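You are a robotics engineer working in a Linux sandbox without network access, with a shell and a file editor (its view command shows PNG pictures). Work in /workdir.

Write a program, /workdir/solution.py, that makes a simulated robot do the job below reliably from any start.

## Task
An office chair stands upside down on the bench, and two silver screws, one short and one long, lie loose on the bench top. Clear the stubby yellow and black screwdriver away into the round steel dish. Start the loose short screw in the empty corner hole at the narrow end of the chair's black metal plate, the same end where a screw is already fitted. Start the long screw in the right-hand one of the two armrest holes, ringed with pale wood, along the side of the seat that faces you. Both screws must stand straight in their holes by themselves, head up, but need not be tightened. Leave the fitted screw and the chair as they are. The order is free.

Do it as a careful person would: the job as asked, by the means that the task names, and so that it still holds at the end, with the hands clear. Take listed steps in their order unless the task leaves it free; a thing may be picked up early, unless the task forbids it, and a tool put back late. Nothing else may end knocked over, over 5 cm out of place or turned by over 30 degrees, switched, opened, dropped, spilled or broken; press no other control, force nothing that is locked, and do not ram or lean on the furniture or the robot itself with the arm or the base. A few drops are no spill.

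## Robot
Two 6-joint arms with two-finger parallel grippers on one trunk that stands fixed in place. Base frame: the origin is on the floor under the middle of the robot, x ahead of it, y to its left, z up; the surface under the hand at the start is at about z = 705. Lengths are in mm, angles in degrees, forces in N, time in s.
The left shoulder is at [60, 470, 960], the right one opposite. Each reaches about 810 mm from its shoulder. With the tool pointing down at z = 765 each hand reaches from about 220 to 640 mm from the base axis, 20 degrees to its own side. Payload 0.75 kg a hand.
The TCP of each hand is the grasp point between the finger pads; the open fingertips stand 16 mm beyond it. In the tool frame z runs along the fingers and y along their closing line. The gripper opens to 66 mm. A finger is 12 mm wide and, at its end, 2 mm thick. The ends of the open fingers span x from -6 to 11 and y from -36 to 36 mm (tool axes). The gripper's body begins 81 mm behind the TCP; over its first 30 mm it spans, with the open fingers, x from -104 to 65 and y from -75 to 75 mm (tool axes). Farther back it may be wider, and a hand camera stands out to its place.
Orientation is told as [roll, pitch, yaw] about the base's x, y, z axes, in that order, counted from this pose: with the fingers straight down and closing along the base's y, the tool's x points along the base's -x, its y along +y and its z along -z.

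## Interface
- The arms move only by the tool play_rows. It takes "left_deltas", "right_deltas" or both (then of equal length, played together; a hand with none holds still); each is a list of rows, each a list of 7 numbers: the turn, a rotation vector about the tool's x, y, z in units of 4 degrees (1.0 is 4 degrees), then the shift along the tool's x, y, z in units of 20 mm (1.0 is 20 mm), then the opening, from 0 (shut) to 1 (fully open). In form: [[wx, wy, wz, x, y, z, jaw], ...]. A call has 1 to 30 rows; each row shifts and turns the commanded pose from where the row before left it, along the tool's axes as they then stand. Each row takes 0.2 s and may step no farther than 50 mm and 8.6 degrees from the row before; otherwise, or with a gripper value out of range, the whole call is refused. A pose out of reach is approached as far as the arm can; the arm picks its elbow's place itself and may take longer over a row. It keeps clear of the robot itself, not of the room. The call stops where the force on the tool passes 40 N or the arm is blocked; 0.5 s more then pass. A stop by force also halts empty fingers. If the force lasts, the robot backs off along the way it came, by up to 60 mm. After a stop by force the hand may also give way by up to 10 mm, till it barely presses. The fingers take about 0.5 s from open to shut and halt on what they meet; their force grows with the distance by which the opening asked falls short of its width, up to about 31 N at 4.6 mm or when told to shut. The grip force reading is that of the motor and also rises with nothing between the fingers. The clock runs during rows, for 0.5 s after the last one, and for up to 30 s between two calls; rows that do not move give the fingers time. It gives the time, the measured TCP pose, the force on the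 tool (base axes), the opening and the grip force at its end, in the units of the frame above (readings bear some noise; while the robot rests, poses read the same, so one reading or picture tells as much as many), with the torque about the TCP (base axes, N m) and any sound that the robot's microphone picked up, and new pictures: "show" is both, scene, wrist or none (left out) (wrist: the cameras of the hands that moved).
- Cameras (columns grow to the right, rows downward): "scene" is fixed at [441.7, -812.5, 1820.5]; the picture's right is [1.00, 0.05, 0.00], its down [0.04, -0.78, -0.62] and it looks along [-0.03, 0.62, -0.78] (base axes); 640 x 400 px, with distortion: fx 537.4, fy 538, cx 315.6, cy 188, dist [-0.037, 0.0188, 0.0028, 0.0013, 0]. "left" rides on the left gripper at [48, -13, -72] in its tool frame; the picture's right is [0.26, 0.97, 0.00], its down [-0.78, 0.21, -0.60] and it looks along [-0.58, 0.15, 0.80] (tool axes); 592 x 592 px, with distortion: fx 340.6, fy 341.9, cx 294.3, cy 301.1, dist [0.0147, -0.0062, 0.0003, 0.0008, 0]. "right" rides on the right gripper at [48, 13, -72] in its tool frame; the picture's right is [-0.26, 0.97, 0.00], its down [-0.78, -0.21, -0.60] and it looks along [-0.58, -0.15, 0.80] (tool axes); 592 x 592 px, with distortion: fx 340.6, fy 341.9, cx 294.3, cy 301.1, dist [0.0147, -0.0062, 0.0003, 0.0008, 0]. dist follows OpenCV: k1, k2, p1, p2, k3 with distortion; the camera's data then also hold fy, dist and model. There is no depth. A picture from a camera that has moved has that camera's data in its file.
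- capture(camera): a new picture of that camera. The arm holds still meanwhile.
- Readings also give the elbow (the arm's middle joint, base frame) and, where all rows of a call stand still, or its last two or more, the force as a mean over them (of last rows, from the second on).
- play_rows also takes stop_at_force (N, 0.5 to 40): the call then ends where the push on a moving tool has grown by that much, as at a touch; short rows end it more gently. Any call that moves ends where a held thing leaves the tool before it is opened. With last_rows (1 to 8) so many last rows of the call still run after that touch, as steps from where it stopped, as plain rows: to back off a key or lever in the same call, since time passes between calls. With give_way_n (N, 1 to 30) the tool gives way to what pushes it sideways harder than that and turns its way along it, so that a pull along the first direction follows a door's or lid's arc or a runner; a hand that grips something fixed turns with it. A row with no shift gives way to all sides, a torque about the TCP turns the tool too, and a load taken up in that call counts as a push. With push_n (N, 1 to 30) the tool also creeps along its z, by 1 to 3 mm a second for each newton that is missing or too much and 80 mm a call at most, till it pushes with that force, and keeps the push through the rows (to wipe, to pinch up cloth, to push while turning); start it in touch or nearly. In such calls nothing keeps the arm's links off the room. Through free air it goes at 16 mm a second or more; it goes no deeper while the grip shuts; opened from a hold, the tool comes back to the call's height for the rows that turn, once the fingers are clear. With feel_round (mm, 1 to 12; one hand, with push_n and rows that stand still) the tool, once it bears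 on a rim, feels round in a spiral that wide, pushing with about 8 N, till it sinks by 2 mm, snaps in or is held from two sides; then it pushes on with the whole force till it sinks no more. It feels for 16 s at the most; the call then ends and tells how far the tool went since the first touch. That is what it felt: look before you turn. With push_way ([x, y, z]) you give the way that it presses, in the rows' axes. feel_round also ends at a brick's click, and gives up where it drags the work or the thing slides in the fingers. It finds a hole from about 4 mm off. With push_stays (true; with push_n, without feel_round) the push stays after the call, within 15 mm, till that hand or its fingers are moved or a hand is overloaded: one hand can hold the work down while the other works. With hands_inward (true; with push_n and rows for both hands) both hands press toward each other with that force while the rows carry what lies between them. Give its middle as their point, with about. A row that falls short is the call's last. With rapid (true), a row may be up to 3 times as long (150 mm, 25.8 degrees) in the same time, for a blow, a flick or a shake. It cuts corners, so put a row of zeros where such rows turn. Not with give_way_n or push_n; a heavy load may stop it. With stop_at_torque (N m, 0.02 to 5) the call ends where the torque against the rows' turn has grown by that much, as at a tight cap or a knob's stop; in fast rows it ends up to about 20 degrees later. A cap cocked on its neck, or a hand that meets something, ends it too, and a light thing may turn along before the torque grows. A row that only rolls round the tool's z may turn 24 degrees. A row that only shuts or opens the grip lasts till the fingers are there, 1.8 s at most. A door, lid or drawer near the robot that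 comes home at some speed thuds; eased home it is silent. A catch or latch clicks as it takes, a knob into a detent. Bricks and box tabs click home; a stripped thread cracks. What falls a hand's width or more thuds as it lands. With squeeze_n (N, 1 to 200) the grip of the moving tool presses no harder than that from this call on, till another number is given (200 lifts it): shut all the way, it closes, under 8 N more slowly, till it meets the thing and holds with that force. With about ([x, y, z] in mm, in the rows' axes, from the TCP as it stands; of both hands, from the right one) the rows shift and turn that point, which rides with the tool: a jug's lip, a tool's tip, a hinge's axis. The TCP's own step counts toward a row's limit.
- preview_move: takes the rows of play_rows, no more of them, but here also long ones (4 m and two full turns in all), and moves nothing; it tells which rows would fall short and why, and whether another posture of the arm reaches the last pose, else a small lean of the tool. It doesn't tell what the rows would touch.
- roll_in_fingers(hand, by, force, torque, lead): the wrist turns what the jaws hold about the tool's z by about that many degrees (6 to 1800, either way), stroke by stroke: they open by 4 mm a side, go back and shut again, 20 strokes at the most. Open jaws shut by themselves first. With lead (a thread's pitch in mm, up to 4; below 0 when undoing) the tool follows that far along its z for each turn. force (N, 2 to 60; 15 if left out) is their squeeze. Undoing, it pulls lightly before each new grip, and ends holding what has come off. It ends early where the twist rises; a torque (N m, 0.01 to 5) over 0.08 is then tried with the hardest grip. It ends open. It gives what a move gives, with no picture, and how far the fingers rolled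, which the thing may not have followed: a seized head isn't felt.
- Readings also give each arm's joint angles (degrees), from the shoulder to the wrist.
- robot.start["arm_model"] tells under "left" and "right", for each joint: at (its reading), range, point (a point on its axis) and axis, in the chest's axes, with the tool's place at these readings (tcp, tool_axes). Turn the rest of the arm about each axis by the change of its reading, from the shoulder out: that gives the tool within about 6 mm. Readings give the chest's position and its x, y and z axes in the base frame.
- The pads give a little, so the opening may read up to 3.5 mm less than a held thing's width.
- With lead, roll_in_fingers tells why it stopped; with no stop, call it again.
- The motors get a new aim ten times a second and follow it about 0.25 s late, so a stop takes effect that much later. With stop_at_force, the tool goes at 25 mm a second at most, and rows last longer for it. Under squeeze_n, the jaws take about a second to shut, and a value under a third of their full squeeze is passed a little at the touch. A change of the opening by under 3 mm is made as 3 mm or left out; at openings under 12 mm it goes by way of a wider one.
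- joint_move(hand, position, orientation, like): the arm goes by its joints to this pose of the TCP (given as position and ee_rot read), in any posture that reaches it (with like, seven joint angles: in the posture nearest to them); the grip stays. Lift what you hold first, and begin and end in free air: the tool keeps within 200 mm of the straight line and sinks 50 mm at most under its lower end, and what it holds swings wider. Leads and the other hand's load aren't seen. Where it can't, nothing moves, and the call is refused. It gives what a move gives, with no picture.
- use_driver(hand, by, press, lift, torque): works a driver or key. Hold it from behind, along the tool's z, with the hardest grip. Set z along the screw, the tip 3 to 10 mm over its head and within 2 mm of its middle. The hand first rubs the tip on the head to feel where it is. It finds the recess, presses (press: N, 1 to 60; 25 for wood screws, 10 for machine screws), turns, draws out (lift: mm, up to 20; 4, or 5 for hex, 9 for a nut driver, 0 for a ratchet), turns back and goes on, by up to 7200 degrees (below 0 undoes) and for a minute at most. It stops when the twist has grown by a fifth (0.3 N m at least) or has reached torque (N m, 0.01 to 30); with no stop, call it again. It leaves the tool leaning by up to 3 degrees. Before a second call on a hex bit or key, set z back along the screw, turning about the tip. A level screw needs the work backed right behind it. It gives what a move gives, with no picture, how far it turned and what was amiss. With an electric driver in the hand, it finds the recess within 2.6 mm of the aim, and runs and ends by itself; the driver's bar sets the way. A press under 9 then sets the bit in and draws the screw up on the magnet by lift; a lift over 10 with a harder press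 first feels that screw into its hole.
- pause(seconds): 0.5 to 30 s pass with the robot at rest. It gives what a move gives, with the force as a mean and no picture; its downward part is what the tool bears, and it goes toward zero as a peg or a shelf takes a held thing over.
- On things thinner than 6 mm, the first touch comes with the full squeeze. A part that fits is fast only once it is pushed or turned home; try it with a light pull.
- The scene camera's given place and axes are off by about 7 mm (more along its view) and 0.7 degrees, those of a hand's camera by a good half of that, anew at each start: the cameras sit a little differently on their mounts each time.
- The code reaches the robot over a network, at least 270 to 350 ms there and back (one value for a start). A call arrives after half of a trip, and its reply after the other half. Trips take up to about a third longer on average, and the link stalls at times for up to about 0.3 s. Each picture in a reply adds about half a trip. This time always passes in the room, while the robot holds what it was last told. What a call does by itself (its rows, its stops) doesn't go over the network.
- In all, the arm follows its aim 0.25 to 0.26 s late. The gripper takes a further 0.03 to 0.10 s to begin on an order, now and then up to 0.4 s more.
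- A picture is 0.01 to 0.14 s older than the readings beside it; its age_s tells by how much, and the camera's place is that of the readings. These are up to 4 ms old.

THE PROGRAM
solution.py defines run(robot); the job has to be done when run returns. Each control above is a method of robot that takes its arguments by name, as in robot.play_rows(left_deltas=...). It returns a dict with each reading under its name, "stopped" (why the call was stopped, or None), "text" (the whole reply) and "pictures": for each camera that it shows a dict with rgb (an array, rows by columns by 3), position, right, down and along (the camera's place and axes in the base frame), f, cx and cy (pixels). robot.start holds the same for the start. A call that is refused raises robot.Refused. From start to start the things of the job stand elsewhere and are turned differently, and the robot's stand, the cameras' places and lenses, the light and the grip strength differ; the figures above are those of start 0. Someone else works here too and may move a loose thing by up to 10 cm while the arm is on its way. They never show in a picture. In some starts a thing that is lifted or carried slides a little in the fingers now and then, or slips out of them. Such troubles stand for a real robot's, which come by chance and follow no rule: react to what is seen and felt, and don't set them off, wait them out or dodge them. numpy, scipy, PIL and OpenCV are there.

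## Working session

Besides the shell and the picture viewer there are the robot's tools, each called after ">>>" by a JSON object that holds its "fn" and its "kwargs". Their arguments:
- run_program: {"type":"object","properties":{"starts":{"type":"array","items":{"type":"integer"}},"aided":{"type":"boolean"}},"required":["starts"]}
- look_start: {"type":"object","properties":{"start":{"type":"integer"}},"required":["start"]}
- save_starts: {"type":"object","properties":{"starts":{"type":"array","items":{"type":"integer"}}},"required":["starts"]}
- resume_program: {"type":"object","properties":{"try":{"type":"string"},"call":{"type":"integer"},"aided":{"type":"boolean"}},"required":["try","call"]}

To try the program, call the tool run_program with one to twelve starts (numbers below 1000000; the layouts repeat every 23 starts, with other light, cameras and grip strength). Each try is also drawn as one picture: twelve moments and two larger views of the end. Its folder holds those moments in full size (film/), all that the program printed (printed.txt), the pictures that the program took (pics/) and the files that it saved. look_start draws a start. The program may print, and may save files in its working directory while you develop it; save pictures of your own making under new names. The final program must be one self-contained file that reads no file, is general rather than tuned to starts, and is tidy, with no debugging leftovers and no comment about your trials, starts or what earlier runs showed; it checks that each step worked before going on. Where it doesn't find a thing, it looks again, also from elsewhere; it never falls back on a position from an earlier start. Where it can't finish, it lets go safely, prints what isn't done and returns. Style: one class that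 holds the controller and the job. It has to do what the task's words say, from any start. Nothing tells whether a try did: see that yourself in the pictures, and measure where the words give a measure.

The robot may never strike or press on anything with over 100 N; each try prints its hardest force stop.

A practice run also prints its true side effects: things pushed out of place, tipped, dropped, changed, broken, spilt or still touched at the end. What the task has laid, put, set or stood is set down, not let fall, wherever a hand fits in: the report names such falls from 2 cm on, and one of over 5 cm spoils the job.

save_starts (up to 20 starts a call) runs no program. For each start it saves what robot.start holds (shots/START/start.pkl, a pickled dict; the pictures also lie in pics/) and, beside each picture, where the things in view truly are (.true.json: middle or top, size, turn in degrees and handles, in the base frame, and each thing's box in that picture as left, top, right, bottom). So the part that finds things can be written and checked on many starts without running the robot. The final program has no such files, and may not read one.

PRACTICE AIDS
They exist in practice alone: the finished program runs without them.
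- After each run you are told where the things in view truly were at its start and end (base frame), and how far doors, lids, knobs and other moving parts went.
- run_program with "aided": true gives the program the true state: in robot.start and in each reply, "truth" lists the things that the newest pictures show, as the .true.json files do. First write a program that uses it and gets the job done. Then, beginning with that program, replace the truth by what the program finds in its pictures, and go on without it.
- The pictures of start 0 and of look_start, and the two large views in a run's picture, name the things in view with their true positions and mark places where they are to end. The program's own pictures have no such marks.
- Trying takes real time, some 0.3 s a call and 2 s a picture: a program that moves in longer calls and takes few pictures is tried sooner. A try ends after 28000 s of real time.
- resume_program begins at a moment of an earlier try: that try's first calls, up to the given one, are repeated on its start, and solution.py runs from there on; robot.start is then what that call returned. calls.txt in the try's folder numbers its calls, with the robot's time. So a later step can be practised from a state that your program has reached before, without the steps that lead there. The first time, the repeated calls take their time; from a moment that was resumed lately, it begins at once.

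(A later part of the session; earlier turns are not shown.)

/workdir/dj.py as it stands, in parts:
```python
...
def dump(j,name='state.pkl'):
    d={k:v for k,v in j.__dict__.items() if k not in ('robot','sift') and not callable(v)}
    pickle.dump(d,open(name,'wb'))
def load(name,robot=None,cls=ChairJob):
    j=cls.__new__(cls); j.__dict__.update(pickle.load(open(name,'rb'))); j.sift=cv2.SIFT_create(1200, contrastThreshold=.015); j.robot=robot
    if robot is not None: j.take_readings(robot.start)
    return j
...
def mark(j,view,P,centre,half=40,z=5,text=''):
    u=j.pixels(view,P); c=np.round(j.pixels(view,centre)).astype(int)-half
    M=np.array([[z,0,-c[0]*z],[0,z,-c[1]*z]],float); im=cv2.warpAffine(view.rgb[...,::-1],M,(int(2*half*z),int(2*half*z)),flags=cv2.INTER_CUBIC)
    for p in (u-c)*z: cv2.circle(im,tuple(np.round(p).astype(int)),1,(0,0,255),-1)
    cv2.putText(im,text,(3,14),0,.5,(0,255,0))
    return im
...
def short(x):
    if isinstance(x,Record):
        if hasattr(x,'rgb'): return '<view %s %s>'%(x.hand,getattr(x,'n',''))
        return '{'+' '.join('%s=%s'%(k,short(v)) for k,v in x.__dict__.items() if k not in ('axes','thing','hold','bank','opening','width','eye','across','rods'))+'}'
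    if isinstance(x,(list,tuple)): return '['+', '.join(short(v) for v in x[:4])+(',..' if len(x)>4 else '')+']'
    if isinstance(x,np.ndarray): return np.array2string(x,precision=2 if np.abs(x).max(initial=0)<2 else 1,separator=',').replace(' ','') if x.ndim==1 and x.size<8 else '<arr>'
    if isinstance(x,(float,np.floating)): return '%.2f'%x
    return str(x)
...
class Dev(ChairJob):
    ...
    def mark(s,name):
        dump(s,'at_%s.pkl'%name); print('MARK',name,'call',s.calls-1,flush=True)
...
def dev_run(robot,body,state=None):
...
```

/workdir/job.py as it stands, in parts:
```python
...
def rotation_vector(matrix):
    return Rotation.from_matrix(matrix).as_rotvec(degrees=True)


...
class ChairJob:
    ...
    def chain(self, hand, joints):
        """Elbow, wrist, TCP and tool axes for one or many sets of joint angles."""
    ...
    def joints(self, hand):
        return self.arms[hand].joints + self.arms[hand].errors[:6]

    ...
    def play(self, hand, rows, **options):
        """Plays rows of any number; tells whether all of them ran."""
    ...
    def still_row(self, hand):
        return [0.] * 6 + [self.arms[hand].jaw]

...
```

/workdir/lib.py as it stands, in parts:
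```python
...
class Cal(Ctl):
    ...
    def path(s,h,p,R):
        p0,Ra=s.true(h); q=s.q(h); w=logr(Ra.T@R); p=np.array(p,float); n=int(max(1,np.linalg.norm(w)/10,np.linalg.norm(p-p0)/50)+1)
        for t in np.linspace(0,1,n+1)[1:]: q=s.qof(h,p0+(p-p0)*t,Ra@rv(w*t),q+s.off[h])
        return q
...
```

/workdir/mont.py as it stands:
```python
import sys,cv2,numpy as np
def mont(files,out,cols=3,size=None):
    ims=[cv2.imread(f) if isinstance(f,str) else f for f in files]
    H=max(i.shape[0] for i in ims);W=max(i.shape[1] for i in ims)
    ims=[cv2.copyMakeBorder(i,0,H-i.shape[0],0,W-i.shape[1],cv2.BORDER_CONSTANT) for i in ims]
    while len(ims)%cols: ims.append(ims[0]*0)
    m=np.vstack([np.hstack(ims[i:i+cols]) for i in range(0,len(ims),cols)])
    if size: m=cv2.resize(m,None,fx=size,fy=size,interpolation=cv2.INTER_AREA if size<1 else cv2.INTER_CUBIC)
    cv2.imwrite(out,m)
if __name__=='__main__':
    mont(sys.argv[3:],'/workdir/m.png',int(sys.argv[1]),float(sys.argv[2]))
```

```bash
cd /workdir && awk '/>set_in/{f=1} f' runs/029_start9/log.txt | grep -v "set_jaws\[66\|>locate\|^ *locate =\|hover =" | cut -c1-170 | head -50
```

```text
  >set_in  @180
      fit_upright_screw[<view left 36>] = {tip=[585.7,-17.7,814.7] axis=[-0.03,-0.04,1.] aside=0.21 raised=-2.31 lean=-2.70 score=0.16} @182 0s
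      fit_upright_screw[<view left 37>] = {tip=[585.4,-18.8,798.8] axis=[0.,0.,1.] aside=0.03 raised=3.37 lean=0.24 score=0.18} @184 0s
    find_hole[<view left 37>] = {way=[0.7,-0.53,-0.48] place=[590.8,-24.5,786.] score=0.87} @185 0s
    come_down[[585.6,-20.6,786.]] = 4.33 @202 23s
      fit_upright_screw[<view left 38>] = {tip=[581.5,-17.4,802.7] axis=[0.01,0.01,1.] aside=-0.02 raised=-0.06 lean=0.53 score=0.19} @205 0s
    find_hole[<view left 38>] = {way=[0.71,-0.51,-0.49] place=[585.1,-19.6,790.3] score=0.86} @206 0s
    come_down[[583.9,-18.7,790.3]] = 5.70 @215 11s
    slide_in = False @236 28s
      fit_upright_screw[<view left 39>] = {tip=[583.4,-20.1,808.5] axis=[-0.01,0.,1.] aside=-0.04 raised=-0.56 lean=-0.38 score=0.20} @239 0s
    find_hole[<view left 39>] = {way=[0.69,-0.48,-0.54] place=[585.3,-19.8,790.3] score=0.86} @240 0s
    come_down[[584.5,-18.4,790.3]] = 3.44 @250 12s
    slide_in = False @264 21s
      fit_upright_screw[<view left 40>] = {tip=[580.8,-19.3,806.7] axis=[-0.,0.01,1.] aside=0.02 raised=0.73 lean=0.65 score=0.26} @267 0s
    find_hole[<view left 40>] = {way=[0.7,-0.49,-0.51] place=[584.9,-19.6,790.3] score=0.83} @268 0s
    come_down[[583.3,-19.3,790.3]] = -0.65 @283 22s
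    slide_in = False @292 17s
      fit_upright_screw[<view left 41>] = {tip=[583.2,-17.7,806.7] axis=[-0.01,0.,1.] aside=0.02 raised=-0.05 lean=-0.38 score=0.21} @295 0s
    find_hole[<view left 41>] = {way=[0.69,-0.5,-0.52] place=[585.1,-20.,790.3] score=0.84} @296 0s
    come_down[[583.9,-19.1,790.3]] = -0.97 @315 26s
    slide_in = False @325 19s
      fit_upright_screw[<view left 42>] = {tip=[585.2,-19.2,808.6] axis=[-0.01,0.02,1.] aside=-0.06 raised=-1.36 lean=0.05 score=0.21} @328 0s
    find_hole[<view left 42>] = {way=[0.68,-0.49,-0.54] place=[585.5,-19.8,790.3] score=0.85} @329 0s
    come_down[[585.1,-17.8,790.3]] = 4.79 @338 11s
    slide_in = False @355 26s
      fit_upright_screw[<view left 43>] = {tip=[580.5,-18.6,801.9] axis=[0.01,0.01,1.] aside=-0.06 raised=1.33 lean=0.65 score=0.15} @358 0s
    find_hole[<view left 43>] = {way=[0.72,-0.5,-0.49] place=[585.1,-19.8,790.3] score=0.87} @359 0s
    come_down[[583.1,-20.1,790.3]] = 1.59 @370 13s
    slide_in = False @384 22s
      fit_upright_screw[<view left 44>] = {tip=[583.7,-18.9,809.1] axis=[-0.01,0.01,1.] aside=-0.00 raised=-0.03 lean=-0.06 score=0.21} @387 0s
    find_hole[<view left 44>] = {way=[0.69,-0.5,-0.53] place=[585.3,-20.,790.3] score=0.77} @388 0s
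    come_down[[584.1,-19.1,790.3]] = -0.78 @406 24s
    slide_in = False @418 24s
  set_in = False @419 360s
      come_down[[304.2,54.2,720.2]] = 0.23 @442 28s
      set_jaws[25.30] = 24.20 @443 1s
    lay_down = None @445 32s
  put_back = None @445 40s
FAILED it would not stand in its hole
MARK short call 445
>start_screw long screw @445
    find_hole[<view right 45>] = {way=[-0.15,0.49,-0.86] place=[457.8,-167.5,785.] score=0.92} @449 0s
    find_hole[<view right 46>] = {way=[0.57,-0.48,-0.67] place=[457.8,-168.7,785.] score=0.93} @452 0s
  locate_hole = {place=[457.6,-168.1,785.6] depth=5.00} @452 22s
  plan_insertions = [{hand=right place=[448.3,-169.7,818.1] cost=0.95 entry=[48.9,19.2,116.8,-87.2,28.6,114.4]}] @452 0s
      find[long screw, [<view right 47>]] = [{name=long screw place=[283.5,-16.3,705.] heading=-23.27 score=0.22 tip=[299.,-23.,708.] axis=[-0.91,0.39,0.11] grip=[269.8,-
    >lay_handy  @454
      plan_transfer = [{hand=right place=[269.8,-10.4,721.] cost=1.50 entry=[65.5,40.8,77.6,-0.,61.6,88.7]}, {hand=right place=[314.,-81.2,721.] cost=4.65 entry=[56.9,34.
      >pick_up  @454
        set_jaws[30.00] = 29.60 @456 1s
```

```bash
cd /workdir && cat > t17.py <<'E'
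from dj import *
from mont import mont
import sys
j=load(sys.argv[1]+'/state.pkl'); ims=[]
for n in map(int,sys.argv[2:]):
    v=j.all[n]; place,axes=j.chain(v.hand,v.joints+j.arms[v.hand].errors[:6])[2:]
    ims.append(mark(j,v,np.zeros((0,3)),place+axes@[14,0,26],70,2.5,str(n)))
mont(ims,'m.png',3)
E
python3 t17.py runs/029_start9 36 37 38 39 40 41
```

```text
(no output)
```

View /workdir/m.png

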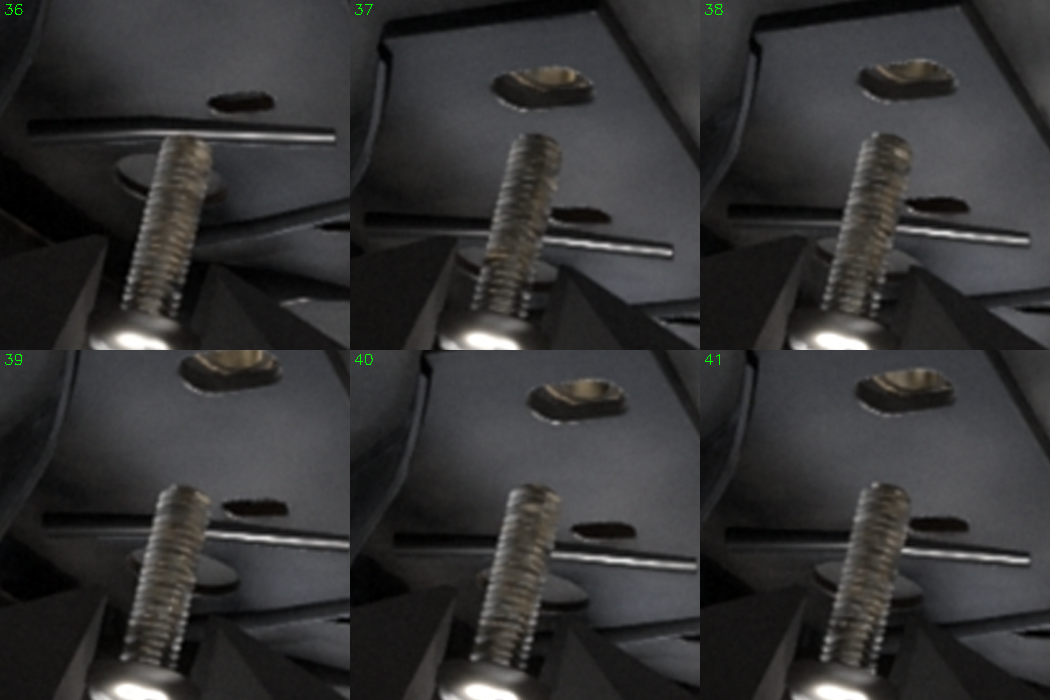

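```bash
cd /workdir && cat > t18.py <<'E'
from dj import *
import sys
j=load(sys.argv[1]+'/state.pkl'); a,b=int(sys.argv[2]),int(sys.argv[3]); pt=np.array(eval(sys.argv[4])) if len(sys.argv)>4 else np.array([16.3,0,27.2])
for c,hand,off,(p,R),lead,f in j.steps:
    if a<=c<=b: print(c,short(off),short(p+R@pt),'lead',short(lead),'F',short(np.array(f)))
E
python3 t18.py runs/029_start9 186 236; python3 t18.py runs/029_start9 268 292
```

```text
187 [0.16,1.02,-1.] [584.8,-22.9,799.1] lead [0.05,0.41,-0.06,0.08,-0.16,-0.02] F [-4.7,3.7,3.4]
188 [0.22,1.27,-1.] [584.9,-22.5,798.1] lead [0.02,0.32,0.08,-0.03,-0.12,0.15] F [9.2,-9.,2.]
189 [0.16,0.95,-1.] [585.3,-21.9,797.6] lead [0.01,0.29,0.21,-0.,-0.11,0.13] F [4.1,-3.1,3.]
190 [-0.13,0.56,-1.] [585.4,-22.,796.8] lead [0.02,0.19,0.39,-0.18,-0.11,0.37] F [8.3,-7.1,3.9]
191 [-0.2,0.59,-1.] [584.8,-20.5,794.] lead [0.07,0.13,0.26,-0.35,-0.12,0.55] F [9.5,-9.1,2.3]
192 [0.21,-0.45,-1.] [584.8,-20.2,793.6] lead [0.12,0.35,-0.06,-0.48,-0.03,0.71] F [-5.5,3.,3.9]
193 [0.22,-0.66,-1.] [584.9,-20.1,793.2] lead [0.15,0.56,-0.37,-0.37,0.08,0.57] F [-15.7,13.2,4.4]
194 [0.15,-0.71,-1.] [585.,-19.9,791.3] lead [0.21,0.59,-0.56,-0.47,0.12,0.76] F [-21.9,18.4,3.6]
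195 [0.09,-0.88,-1.] [585.5,-20.,790.1] lead [0.28,0.62,-0.68,-0.43,0.21,0.7] F [-21.3,19.7,4.1]
196 [-0.25,-0.79,-1.] [585.3,-20.4,789.4] lead [0.32,0.71,-0.81,-0.51,0.24,0.81] F [-20.9,18.6,3.1]
197 [-0.1,-0.5,-1.] [585.7,-20.8,788.8] lead [0.36,0.67,-0.65,-0.56,0.12,0.88] F [-20.7,18.8,4.3]
198 [-0.38,-0.21,-1.] [585.8,-21.,788.8] lead [0.4,0.68,-0.47,-0.58,-0.07,0.91] F [-13.9,13.5,5.4]
199 [-0.46,-0.07,-1.] [585.3,-22.4,789.1] lead [0.32,0.7,-0.37,-0.48,0.03,0.73] F [-7.1,8.,4.4]
200 [-0.09,0.87,-1.] [585.3,-22.5,788.8] lead [0.27,0.58,0.01,-0.28,-0.23,0.48] F [-10.8,9.6,4.5]
201 [-0.08,0.94,-1.] [585.7,-23.3,789.3] lead [0.21,0.46,0.41,-0.37,-0.2,0.56] F [7.9,-7.,3.7]
202 [0.,0.,2.5] [585.9,-23.3,788.9] lead [0.21,0.19,0.32,-0.52,0.26,0.74] F [17.5,-14.8,2.2]
208 [-0.18,-1.15,-1.] [584.3,-17.7,796.9] lead [0.25,0.47,-0.58,-0.12,0.31,0.12] F [-22.2,19.3,3.5]
209 [-0.52,-0.98,-1.] [584.3,-18.4,796.] lead [0.29,0.45,-0.53,-0.,0.29,-0.03] F [-21.9,19.6,3.6]
210 [-0.51,-0.53,-1.] [584.4,-18.7,795.3] lead [0.35,0.41,-0.39,-0.1,0.18,0.1] F [-17.4,15.3,3.8]
211 [-0.57,-0.32,-1.] [583.5,-19.9,794.4] lead [0.27,0.26,-0.03,0.11,-0.12,-0.17] F [-17.,15.4,3.4]
212 [0.02,0.58,-1.] [583.8,-20.4,794.7] lead [0.26,0.2,0.3,-0.06,-0.29,-0.02] F [-2.,2.2,4.]
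213 [-0.19,0.89,-1.] [583.6,-20.9,795.1] lead [0.14,0.19,0.5,0.42,-0.26,-0.6] F [3.6,-3.,3.8]
214 [-0.05,1.27,-1.] [583.7,-21.3,795.1] lead [0.09,0.02,0.99,0.12,-0.48,-0.28] F [7.8,-6.8,3.7]
215 [0.,0.,2.5] [582.4,-19.8,791.5] lead [0.08,-0.22,0.4,0.2,0.05,-0.38] F [-1.3,-0.7,2.3]
216 [0.65,0.55,-0.2] [582.4,-19.6,791.4] lead [0.01,-0.2,0.44,0.37,-0.11,-0.6] F [-2.1,1.,0.9]
217 [0.83,0.32,-0.2] [582.6,-19.2,791.2] lead [-0.02,-0.1,0.25,0.28,-0.04,-0.39] F [-0.2,-1.6,1.7]
218 [0.84,-0.05,-0.2] [582.8,-18.5,790.9] lead [-0.01,0.13,-0.22,0.19,0.2,-0.29] F [-21.1,16.6,1.8]
219 [0.87,-0.66,-0.2] [584.1,-19.4,792.8] lead [-0.03,0.3,-0.17,0.48,0.1,-0.63] F [-23.5,18.3,3.5]
220 [0.14,-0.19,-0.2] [584.3,-19.5,793.] lead [-0.02,0.35,-0.18,0.46,0.06,-0.61] F [-19.7,17.1,4.2]
221 [0.16,-0.25,-0.2] [584.4,-19.8,791.5] lead [-0.03,0.22,-0.19,0.44,0.2,-0.59] F [-23.5,19.2,3.5]
222 [-0.,-0.,-1.] [584.5,-19.9,791.6] lead [-0.02,0.29,-0.1,0.47,0.04,-0.63] F [-14.9,12.4,3.6]
223 [-0.,-0.,-1.] [584.6,-19.9,791.2] lead [-0.01,0.32,-0.05,0.47,-0.04,-0.62] F [-16.2,12.5,4.8]
224 [-0.,-0.,-1.] [584.7,-19.9,791.2] lead [0.,0.4,-0.,0.48,-0.17,-0.63] F [-6.5,3.9,4.7]
225 [0.06,-0.08,-0.2] [584.7,-19.9,791.] lead [0.01,0.42,-0.05,0.47,-0.15,-0.61] F [-4.7,4.1,3.8]
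226 [0.23,-0.2,-0.2] [584.6,-19.8,790.5] lead [0.01,0.51,-0.28,0.43,-0.,-0.57] F [-15.7,11.9,4.1]
227 [0.48,-0.39,-0.2] [585.,-20.,789.5] lead [0.02,0.47,-0.37,0.38,0.12,-0.51] F [-22.9,17.7,3.1]
228 [-0.,-0.,-1.] [585.4,-20.4,788.7] lead [0.02,0.34,-0.07,0.42,-0.05,-0.56] F [-22.2,19.8,4.5]
229 [-0.,-0.,-1.] [585.9,-20.9,788.5] lead [0.02,0.29,0.15,0.46,-0.11,-0.58] F [-22.6,18.7,4.5]
230 [-0.,-0.,-1.] [586.,-20.9,788.6] lead [0.04,0.38,0.19,0.47,-0.25,-0.58] F [-19.9,17.8,4.9]
231 [-0.,-0.,-1.] [586.3,-21.2,788.7] lead [0.04,0.41,0.3,0.5,-0.28,-0.61] F [-20.1,16.9,5.9]
232 [-0.57,0.49,-0.2] [586.5,-21.5,788.7] lead [0.07,0.21,0.7,0.22,-0.39,-0.32] F [-2.,0.6,5.1]
233 [-0.54,0.54,-0.2] [587.,-21.8,788.6] lead [0.05,-0.02,1.06,0.49,-0.31,-0.63] F [9.6,-9.5,2.9]
234 [-0.66,0.65,-0.2] [587.3,-22.2,788.5] lead [0.06,-0.16,1.07,0.35,0.32,-0.5] F [19.6,-17.3,3.8]
235 [-0.7,0.8,-0.2] [587.,-21.8,788.5] lead [0.06,-0.28,1.35,0.4,0.17,-0.55] F [21.5,-18.1,2.4]
236 [-0.31,0.4,-0.2] [586.7,-21.5,788.5] lead [0.07,-0.26,1.27,0.37,0.32,-0.49] F [21.6,-18.,3.]
270 [0.8,0.93,-1.] [581.9,-21.3,796.7] lead [0.,0.5,-0.33,0.12,0.05,-0.26] F [-14.2,11.3,3.6]
271 [0.75,1.16,-1.] [582.8,-20.4,795.2] lead [0.,0.33,-0.02,0.16,-0.18,-0.32] F [-13.5,10.6,4.4]
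272 [0.11,0.49,-1.] [582.6,-20.3,794.2] lead [-0.04,0.28,0.17,0.3,-0.41,-0.51] F [-13.4,10.2,4.8]
273 [0.27,0.46,-1.] [582.7,-20.4,794.3] lead [-0.09,0.36,0.15,0.4,-0.38,-0.62] F [-11.6,8.5,5.5]
274 [0.2,0.5,-1.] [583.1,-20.9,794.7] lead [-0.14,0.42,0.18,0.43,-0.14,-0.71] F [-0.4,-0.6,4.3]
275 [-0.09,0.9,-1.] [584.,-20.1,793.9] lead [-0.03,0.22,0.6,0.03,-0.39,-0.28] F [1.9,-2.5,5.6]
276 [-0.73,0.33,-1.] [583.9,-19.9,792.5] lead [0.01,0.04,0.88,-0.02,-0.49,-0.21] F [7.2,-7.5,2.3]
277 [-0.64,0.2,-1.] [582.7,-18.8,789.4] lead [0.03,0.02,0.54,0.12,-0.23,-0.32] F [10.,-8.5,2.2]
278 [0.2,-0.57,-1.] [582.7,-18.3,788.7] lead [0.1,0.22,0.24,-0.06,-0.24,-0.11] F [-6.9,5.6,3.6]
279 [0.21,-0.96,-1.] [582.8,-18.2,788.5] lead [0.18,0.5,-0.15,-0.26,-0.14,0.14] F [-17.8,15.2,4.9]
280 [0.14,-1.03,-1.] [583.6,-19.1,788.5] lead [0.21,0.58,-0.23,-0.14,0.06,-0.] F [-19.9,17.6,6.2]
281 [-0.45,-0.37,-1.] [583.7,-19.2,788.5] lead [0.28,0.63,-0.12,-0.22,-0.1,0.11] F [-15.4,13.2,6.4]
282 [-0.52,-0.3,-1.] [584.,-19.6,788.6] lead [0.33,0.63,0.02,-0.28,-0.15,0.22] F [-6.4,6.8,6.8]
283 [0.,0.,2.5] [584.1,-19.7,788.5] lead [0.31,0.34,0.08,-0.33,0.09,0.26] F [-12.3,11.6,4.]
284 [-0.06,-0.46,-0.2] [584.1,-19.8,788.8] lead [0.31,0.44,-0.02,-0.03,0.09,-0.02] F [-21.,18.6,5.]
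285 [0.1,-0.5,-0.2] [584.1,-20.1,788.8] lead [0.31,0.51,-0.13,-0.06,0.13,0.01] F [-12.6,11.2,3.8]
286 [0.27,-0.41,-0.2] [584.1,-20.3,788.8] lead [0.31,0.62,-0.3,-0.07,0.19,0.02] F [-10.5,11.2,4.9]
287 [0.44,-0.39,-0.2] [584.2,-20.3,788.5] lead [0.32,0.74,-0.56,-0.13,0.33,0.08] F [-19.7,18.5,5.]
288 [0.55,-0.5,-0.2] [584.9,-21.9,788.6] lead [0.24,0.61,-0.29,0.07,0.29,-0.14] F [-21.3,18.9,5.3]
289 [0.2,0.47,-0.2] [585.,-22.1,788.6] lead [0.19,0.54,-0.09,0.22,0.18,-0.32] F [-15.5,13.7,3.3]
290 [0.3,0.49,-0.2] [584.8,-22.3,788.6] lead [0.12,0.52,0.,0.17,0.1,-0.26] F [-14.,11.8,5.7]
291 [0.62,0.56,-0.2] [584.6,-22.3,788.3] lead [0.04,0.58,-0.15,0.22,0.21,-0.43] F [-12.9,10.4,4.1]
292 [0.96,0.39,-0.2] [584.7,-22.3,788.3] lead [-0.02,0.68,-0.3,0.04,0.26,-0.3] F [-22.9,17.7,6.]
```

```bash
cd /workdir && grep -n "" runs/029_start9/calls.txt | sed -n 178,190p | cut -c1-200; cat > solution.py <<'E'
import sys; sys.path.insert(0,'/workdir')
from dj import *
def body(j):
    hand='left'; arm=j.arms[hand]; arm.jaw=0.; log=[]
    cmd=arm.joints.copy()
    def go(new,n=1):
        p,R=j.chain(hand,cmd)[2:]; p2,R2=j.chain(hand,new)[2:]
        j.play(hand,[[*map(float,rotation_vector(R.T@R2)/4),*map(float,(p2-p)@R/20),0.]]+[j.still_row(hand)]*(n-1))
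        cmd[:]=new; r=j.reply
        log.append((cmd.copy(),arm.joints.copy(),np.array(r[hand+'_joint angles']),np.array(r[hand+'_ft_force']),np.array(r[hand+'_torque']),r['clock']))
    for k,st,amp in ((0,.05,10),(2,.15,8),(1,.2,8),(3,.2,6),(4,.15,6),(5,.3,4)):
        for d in [-1]*amp*(1+(k==1))+[1]*2*amp+[-1]*amp*(k!=1):
            go(cmd+d*st*np.eye(6)[k])
    pickle.dump(log,open('id.pkl','wb'))
def run(robot): dev_run(robot,body,state='/workdir/runs/029_start9/at_short.pkl')
E
```

```text
178:178 366.3 s play_rows
179:179 370.9 s play_rows
180:180 372.2 s play_rows
181:181 373.6 s play_rows
182:182 374.7 s play_rows
183:183 376.5 s play_rows
184:184 377.5 s play_rows
185:185 379.1 s play_rows
186:186 380.4 s play_rows
187:187 381.5 s play_rows
188:188 382.5 s play_rows
189:189 383.6 s play_rows
190:190 384.8 s play_rows
```

>>> {"fn": "resume_program", "kwargs": {"try": "029_start9", "call": 182, "aided": true}}

```text
start 9: the program ran to its end; ended at 558 s after 168 calls; force stops 0; side effects: screw short is still touched; picture: runs/030_start9/film.png
truly, at the start (base frame, mm): stubby screwdriver middle [465.0, -156.0, 801.0], turned -17.0 degrees; screw dish middle [249.0, -186.0, 718.0], turned -166.0 degrees; short screw middle [314.0, 69.0, 710.0], turned 0.0 degrees; near left plate hole top [591.0, -20.0, 780.0], turned -102.0 degrees; long screw middle [285.0, -14.0, 710.0], turned -90.0 degrees; near right armrest hole top [460.0, -165.0, 780.0], turned -102.0 degrees; castor socket middle [517.0, -396.0, 1135.0], turned to 0.0 degrees (shut 0.0, open 360.0); gas lift middle [650.0, -127.0, 1061.0], slid to -0.0 (shut -100.0, open 0.0); five-star base middle [650.0, -127.0, 1120.0], turned to -0.0 degrees (shut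 0.0, open 360.0); red screwdriver middle [644.0, 43.0, 800.0], turned 174.0 degrees; tension knob middle [650.0, -201.0, 852.0], turned to 360.0 degrees (shut 0.0, open 1440.0); tilt housing middle [650.0, -134.0, 840.0], turned to -0.0 degrees (shut 0.0, open 12.0); short screw middle [709.0, -20.0, 779.0], turned -82.0 degrees; tilt mechanism middle [650.0, -121.0, 803.0], turned -90.0 degrees; chair seat middle [668.0, -113.0, 745.0], turned -102.0 degrees; height lever middle [747.0, -102.0, 845.0], turned to -0.0 degrees (shut 0.0, open 12.0)
truly, at the end (base frame, mm): stubby screwdriver middle [244.0, -194.0, 726.0], turned -57.0 degrees; screw dish middle [250.0, -190.0, 718.0], turned -166.0 degrees; short screw middle [591.0, -15.0, 847.0], turned 122.0 degrees; near left plate hole top [591.0, -20.0, 780.0], turned -102.0 degrees; long screw middle [285.0, -14.0, 710.0], turned -90.0 degrees; near right armrest hole top [460.0, -165.0, 780.0], turned -102.0 degrees; red screwdriver middle [644.0, 43.0, 800.0], turned 174.0 degrees; tilt housing middle [650.0, -134.0, 840.0], turned to -0.0 degrees (shut 0.0, open 12.0); short screw middle [709.0, -20.0, 779.0], turned -82.0 degrees; tilt mechanism middle [650.0, -121.0, 803.0], turned -90.0 degrees; chair seat middle [668.0, -113.0, 745.0], turned -102.0 degrees; height lever middle [747.0, -102.0, 845.0], turned to -0.0 degrees (shut 0.0, open 12.0); tension knob middle [650.0, -201.0, 852.0], turned to 360.0 degrees (shut 0.0, open 1440.0); gas lift middle [650.0, -127.0, 1061.0], slid to -0.0 (shut -100.0, open 0.0); five-star base middle [650.0, -127.0, 1120.0], turned to -0.0 degrees (shut 0.0, open 360.0); castor middle [349.0, -102.0, 1167.0], turned -102.0 degrees
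truly, parts that move: castor socket turns from 0 (shut) to 360 (open) degrees: 0 at the start, 0 to 0 on the way, 0 at the end; gas lift slides from -100 (shut) to 0 (open) mm: -0 at the start, -0 to -0 on the way, -0 at the end; five-star base turns from 0 (shut) to 360 (open) degrees: -0 at the start, -0 to -0 on the way, -0 at the end; tension knob turns from 0 (shut) to 1440 (open) degrees: 360 at the start, 360 to 360 on the way, 360 at the end; tilt housing turns from 0 (shut) to 12 (open) degrees: -0 at the start, -0 to -0 on the way, -0 at the end; height lever turns from 0 (shut) to 12 (open) degrees: -0 at the start, -0 to -0 on the way, -0 at the end
169 s
```

```bash
cd /workdir && ls runs/030_start9 && cat > t19.py <<'E'
from dj import *
j=load('runs/029_start9/at_short.pkl'); log=pickle.load(open('runs/030_start9/id.pkl','rb')); hand='left'
def tau(q,F,T):
    p,R=j.chain(hand,q)[2:]; out=[]
    for k in range(6):
        p2,R2=j.chain(hand,q+.01*np.eye(6)[k])[2:]
        out.append((F@(p2-p)/1000+T@np.radians(rotation_vector(R2@R.T)))/np.radians(.01))
    return np.array(out)
c0,q0=log[0][:2]; print(q0); last=c0+[.05,0,0,0,0,0]
for c,q,told,F,T,t in log:
    k=np.abs(c-last).argmax(); last=c; ta=tau(q,F,T)
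    print(k+1,'%5.2f %5.2f %5.2f |'%((c-c0)[k],(q-q0)[k],ta[k]),' '.join('%5.2f'%x for x in q-q0),'|',' '.join('%5.2f'%x for x in ta))
E
python3 t19.py | awk 'NR<=78'
```

```text
calls.txt
film
film.png
id.pkl
log.txt
pics
printed.txt
solution.py
state.pkl
[41.27 54.68 54.84  2.07 24.26  2.39]
1  0.00  0.00  0.07 |  0.00  0.00  0.00  0.00  0.00  0.00 |  0.07  2.75  0.45 -0.02 -0.24 -0.00
1 -0.05 -0.04  0.12 | -0.04 -0.06  0.11  0.07 -0.15 -0.10 |  0.12  2.22 -1.24 -0.07 -1.20 -0.08
1 -0.10 -0.22  1.02 | -0.22 -0.06 -0.00  0.37 -0.02 -0.50 |  1.02  4.02  2.37  0.04  0.66 -0.05
1 -0.15 -0.24  0.96 | -0.24 -0.13  0.07  0.40 -0.13 -0.54 |  0.96  3.53  1.92  0.04  0.49 -0.03
1 -0.20 -0.29  0.70 | -0.29 -0.10 -0.06  0.19 -0.04 -0.18 |  0.70  2.55  0.24  0.12 -0.39  0.03
1 -0.25 -0.35  0.48 | -0.35 -0.17 -0.02  0.18 -0.03 -0.07 |  0.48  3.23  0.92 -0.02 -0.13 -0.04
1 -0.30 -0.37  0.82 | -0.37 -0.20  0.01  0.04 -0.13  0.09 |  0.82  2.44  0.78 -0.05 -0.02 -0.11
1 -0.35 -0.53  0.67 | -0.53 -0.13 -0.21  0.31  0.14 -0.24 |  0.67  4.29  4.40 -0.02  1.91 -0.06
1 -0.40 -0.57  0.95 | -0.57 -0.23 -0.20  0.36  0.12 -0.33 |  0.95  3.02  1.13  0.04  0.16 -0.06
1 -0.45 -0.62  0.91 | -0.62 -0.21 -0.30  0.45  0.21 -0.45 |  0.91  3.18  1.80  0.01  0.48 -0.06
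1 -0.40 -0.64  0.40 | -0.64 -0.29 -0.14  0.54  0.02 -0.48 |  0.40  2.45  1.36 -0.07  0.36 -0.09
1 -0.35 -0.64  0.68 | -0.64 -0.32 -0.19  0.55  0.09 -0.49 |  0.68  3.39  3.27  0.08  1.38  0.03
1 -0.30 -0.63 -1.26 | -0.63 -0.33 -0.23  0.44  0.06 -0.46 | -1.26  1.85  0.45 -0.09 -0.08  0.05
1 -0.25 -0.62 -0.18 | -0.62 -0.32 -0.31  0.24  0.13 -0.20 | -0.18  1.65 -1.43  0.08 -1.26  0.08
1 -0.20 -0.56 -1.11 | -0.56 -0.33 -0.29  0.14  0.11 -0.07 | -1.11  1.72 -0.86 -0.02 -0.93  0.09
1 -0.15 -0.54 -0.72 | -0.54 -0.40 -0.17  0.10 -0.04 -0.03 | -0.72  1.89 -0.61 -0.04 -0.79  0.03
1 -0.10 -0.44 -0.65 | -0.44 -0.40 -0.21 -0.08 -0.01  0.21 | -0.65  1.29 -0.89 -0.00 -0.81  0.05
1 -0.05 -0.44 -0.00 | -0.44 -0.40 -0.26  0.13  0.07 -0.26 | -0.00  1.57 -0.66 -0.08 -0.69 -0.07
1  0.00 -0.42  0.38 | -0.42 -0.43 -0.26  0.10  0.10 -0.22 |  0.38  1.37 -0.74  0.00 -0.72 -0.04
1  0.05 -0.37  0.07 | -0.37 -0.52 -0.13  0.19 -0.04 -0.35 |  0.07  1.67 -0.44 -0.02 -0.52 -0.02
1  0.10 -0.31 -1.07 | -0.31 -0.53 -0.14  0.07 -0.02 -0.19 | -1.07  1.34 -0.44 -0.06 -0.53  0.04
1  0.15 -0.27 -0.42 | -0.27 -0.51 -0.24  0.17  0.06 -0.32 | -0.42  1.29 -0.13  0.04 -0.25  0.07
1  0.20 -0.20 -0.59 | -0.20 -0.52 -0.26  0.05  0.08 -0.17 | -0.59  1.52  0.04 -0.00 -0.23  0.05
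1  0.25 -0.06 -1.02 | -0.06 -0.56 -0.18 -0.45 -0.05  0.37 | -1.02  1.83  0.54 -0.04  0.02  0.07
1  0.30 -0.06  0.11 | -0.06 -0.57 -0.23 -0.47  0.00  0.39 |  0.11  1.13 -0.42  0.08 -0.43  0.06
1  0.35  0.06 -0.30 |  0.06 -0.56 -0.18 -0.67 -0.05  0.65 | -0.30 -0.73 -4.55  0.07 -2.70  0.07
1  0.40  0.06 -0.68 |  0.06 -0.59 -0.10 -0.49 -0.10  0.42 | -0.68  0.32 -2.45  0.01 -1.64  0.07
1  0.45  0.15 -0.20 |  0.15 -0.69  0.07 -0.04 -0.18 -0.06 | -0.20  1.98 -0.09 -0.09 -0.60 -0.04
1  0.50  0.13 -0.36 |  0.13 -0.70  0.06  0.48 -0.16 -0.55 | -0.36  0.51 -1.64 -0.01 -1.25  0.02
1  0.55  0.13 -0.10 |  0.13 -0.74  0.13  0.48 -0.19 -0.55 | -0.10  2.16  1.92  0.06  0.66  0.09
1  0.50  0.16 -0.07 |  0.16 -0.59 -0.19  0.42 -0.02 -0.48 | -0.07  1.22 -1.05  0.02 -1.02  0.01
1  0.45  0.16  0.81 |  0.16 -0.63 -0.12  0.42 -0.04 -0.48 |  0.81  2.19  1.90 -0.00  0.65 -0.08
1  0.40  0.16  0.38 |  0.16 -0.62 -0.21  0.42  0.03 -0.47 |  0.38  2.30  1.87 -0.03  0.61 -0.04
1  0.35  0.14  0.82 |  0.14 -0.70 -0.11  0.63  0.02 -0.75 |  0.82  0.69 -1.45  0.04 -1.17 -0.04
1  0.30  0.09  0.35 |  0.09 -0.70 -0.17  0.71  0.08 -0.86 |  0.35  2.14  1.52 -0.06  0.41 -0.07
1  0.25  0.04  0.52 |  0.04 -0.74 -0.16  0.80  0.11 -0.97 |  0.52  0.79  0.91  0.01  0.34 -0.04
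1  0.20 -0.02 -0.36 | -0.02 -0.71 -0.24  0.49  0.14 -0.38 | -0.36  1.68  0.97  0.01  0.32  0.04
1  0.15 -0.02 -0.37 | -0.02 -0.75 -0.16  0.50 -0.01 -0.40 | -0.37  1.38  0.56  0.01  0.09  0.04
1  0.10 -0.06  0.31 | -0.06 -0.74 -0.21  0.55  0.04 -0.48 |  0.31  1.72  1.04  0.00  0.37 -0.02
1  0.05 -0.14  0.45 | -0.14 -0.76 -0.20  0.58  0.03 -0.42 |  0.45  0.51 -1.68  0.01 -1.22 -0.05
3 -0.15 -0.18 -2.98 | -0.16 -0.77 -0.18  0.60 -0.18 -0.47 |  0.24 -0.72 -2.98  0.16 -1.64  0.10
3 -0.30 -0.16  0.05 | -0.19 -0.80 -0.16  0.66 -0.16 -0.55 |  0.05  1.19  0.05  0.06 -0.19  0.05
3 -0.45 -0.18  4.52 | -0.21 -0.81 -0.18  0.57 -0.02 -0.60 | -0.16  4.18  4.52 -0.03  2.01  0.03
3 -0.60 -0.36  4.82 | -0.21 -0.85 -0.36  0.54  0.20 -0.57 |  0.43  3.58  4.82  0.08  2.36  0.05
3 -0.75 -0.47  1.01 | -0.20 -0.87 -0.47  0.62  0.02 -0.54 |  0.54  1.41  1.01 -0.00  0.58 -0.04
3 -0.90 -0.62  4.68 | -0.21 -0.91 -0.62  0.85  0.00 -0.77 |  0.28  3.22  4.68  0.06  2.38  0.05
3 -1.05 -0.95  5.08 | -0.20 -0.93 -0.95  0.40  0.08 -0.51 | -0.24  3.27  5.08 -0.01  2.60  0.04
3 -1.20 -1.13  2.47 | -0.22 -0.90 -1.13  0.24  0.25 -0.58 |  0.45  1.94  2.47  0.11  1.48  0.05
3 -1.05 -1.21 -1.12 | -0.22 -0.88 -1.21  0.27  0.00 -0.56 |  0.80  0.14 -1.12  0.06 -0.57 -0.03
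3 -0.90 -1.09 -3.82 | -0.22 -0.90 -1.09  0.25 -0.39 -0.56 |  0.35 -0.89 -3.82  0.01 -2.20 -0.06
3 -0.75 -1.08 -1.95 | -0.26 -0.91 -1.08  0.90 -0.11 -1.09 |  0.69 -0.29 -1.95 -0.01 -1.35 -0.09
3 -0.60 -1.04 -3.54 | -0.24 -0.92 -1.04  0.68 -0.14 -0.82 |  0.55 -1.37 -3.54  0.03 -2.01 -0.06
3 -0.45 -0.66 -4.27 | -0.25 -0.91 -0.66  0.75 -0.43 -0.88 |  0.37 -1.62 -4.27  0.08 -2.32 -0.00
3 -0.30 -0.14 -1.31 | -0.26 -0.92 -0.14  0.78 -0.74 -0.97 | -0.55  0.22 -1.31  0.05 -0.97  0.09
3 -0.15 -0.06  3.05 | -0.27 -0.94 -0.06  1.09 -0.30 -1.22 |  0.72  2.22  3.05  0.01  1.42 -0.03
3  0.00 -0.09 -1.14 | -0.24 -0.95 -0.09  0.84 -0.27 -0.90 |  0.18 -0.09 -1.14 -0.06 -0.66 -0.07
3  0.15 -0.09 -1.98 | -0.26 -0.97 -0.09 -0.15 -0.25  0.19 | -0.90 -0.84 -1.98 -0.01 -1.15  0.08
3  0.30 -0.05 -1.77 | -0.26 -0.98 -0.05 -0.16 -0.28  0.21 | -0.62 -0.58 -1.77 -0.07 -0.95 -0.01
3  0.45  0.01 -0.11 | -0.27 -0.95  0.01  1.09 -0.16 -1.20 |  0.56  0.47 -0.11 -0.02 -0.36 -0.07
3  0.60  0.09 -4.09 | -0.28 -0.97  0.09  1.19 -0.23 -1.23 |  0.08 -2.41 -4.09  0.01 -2.21 -0.03
3  0.75  0.64 -4.09 | -0.27 -0.98  0.64 -0.46 -0.34  0.32 | -0.04 -1.01 -4.09  0.07 -2.34  0.04
3  0.90  0.85  0.65 | -0.27 -1.01  0.85  0.62 -0.12 -0.84 |  0.20  1.48  0.65 -0.06 -0.05 -0.07
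3  1.05  0.73 -3.63 | -0.25 -0.98  0.73  0.57  0.07 -0.77 |  0.20 -1.47 -3.63 -0.01 -1.98 -0.04
3  1.20  1.12 -3.85 | -0.27 -1.00  1.12  0.64 -0.30 -0.86 |  0.03 -0.71 -3.85  0.05 -2.20  0.03
3  1.05  1.16  0.21 | -0.27 -1.01  1.16  0.66 -0.33 -0.88 |  0.18  1.28  0.21  0.01 -0.25 -0.01
3  0.90  1.13  3.26 | -0.27 -1.02  1.13  0.66 -0.10 -0.85 |  0.36  2.82  3.26 -0.07  1.42 -0.07
3  0.75  0.79  5.35 | -0.26 -1.05  0.79  0.61  0.27 -0.80 |  1.50  3.54  5.35  0.05  2.71 -0.06
3  0.60  0.55  1.18 | -0.23 -1.03  0.55  0.37  0.10 -0.73 | -0.34  0.31  1.18  0.04  0.96  0.08
3  0.45  0.59  3.04 | -0.23 -1.05  0.59  0.30  0.00 -0.75 | -0.66  1.64  3.04 -0.02  1.73  0.06
3  0.30  0.45  4.60 | -0.28 -1.03  0.45  0.38  0.12 -0.85 | -0.52  3.15  4.60 -0.06  2.28  0.02
3  0.15  0.37 -0.64 | -0.23 -1.03  0.37  0.12 -0.16  0.01 | -0.05  0.50 -0.64  0.06 -0.33  0.05
3  0.00  0.33  0.23 | -0.24 -1.03  0.33 -0.08 -0.20 -0.02 | -1.01  0.58  0.23 -0.05  0.14  0.06
2 -0.20 -1.09  3.92 | -0.24 -1.09  0.33 -0.24 -0.03  0.20 | -0.77  3.92  5.11 -0.05  2.46  0.05
2 -0.40 -1.11  1.47 | -0.23 -1.11  0.32 -0.30 -0.21  0.24 | -0.00  1.47  0.47 -0.11  0.23 -0.09
2 -0.60 -1.14  3.97 | -0.22 -1.14  0.24 -0.25 -0.11  0.27 |  0.40  3.97  4.79 -0.03  2.24 -0.05
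2 -0.80 -1.14  3.98 | -0.22 -1.14  0.15 -0.26 -0.01  0.28 | -0.99  3.98  3.15 -0.08  1.12  0.03
2 -1.00 -1.09  4.86 | -0.20 -1.09 -0.08 -0.30  0.16  0.33 | -0.25  4.86  4.34 -0.16  1.75 -0.09
```

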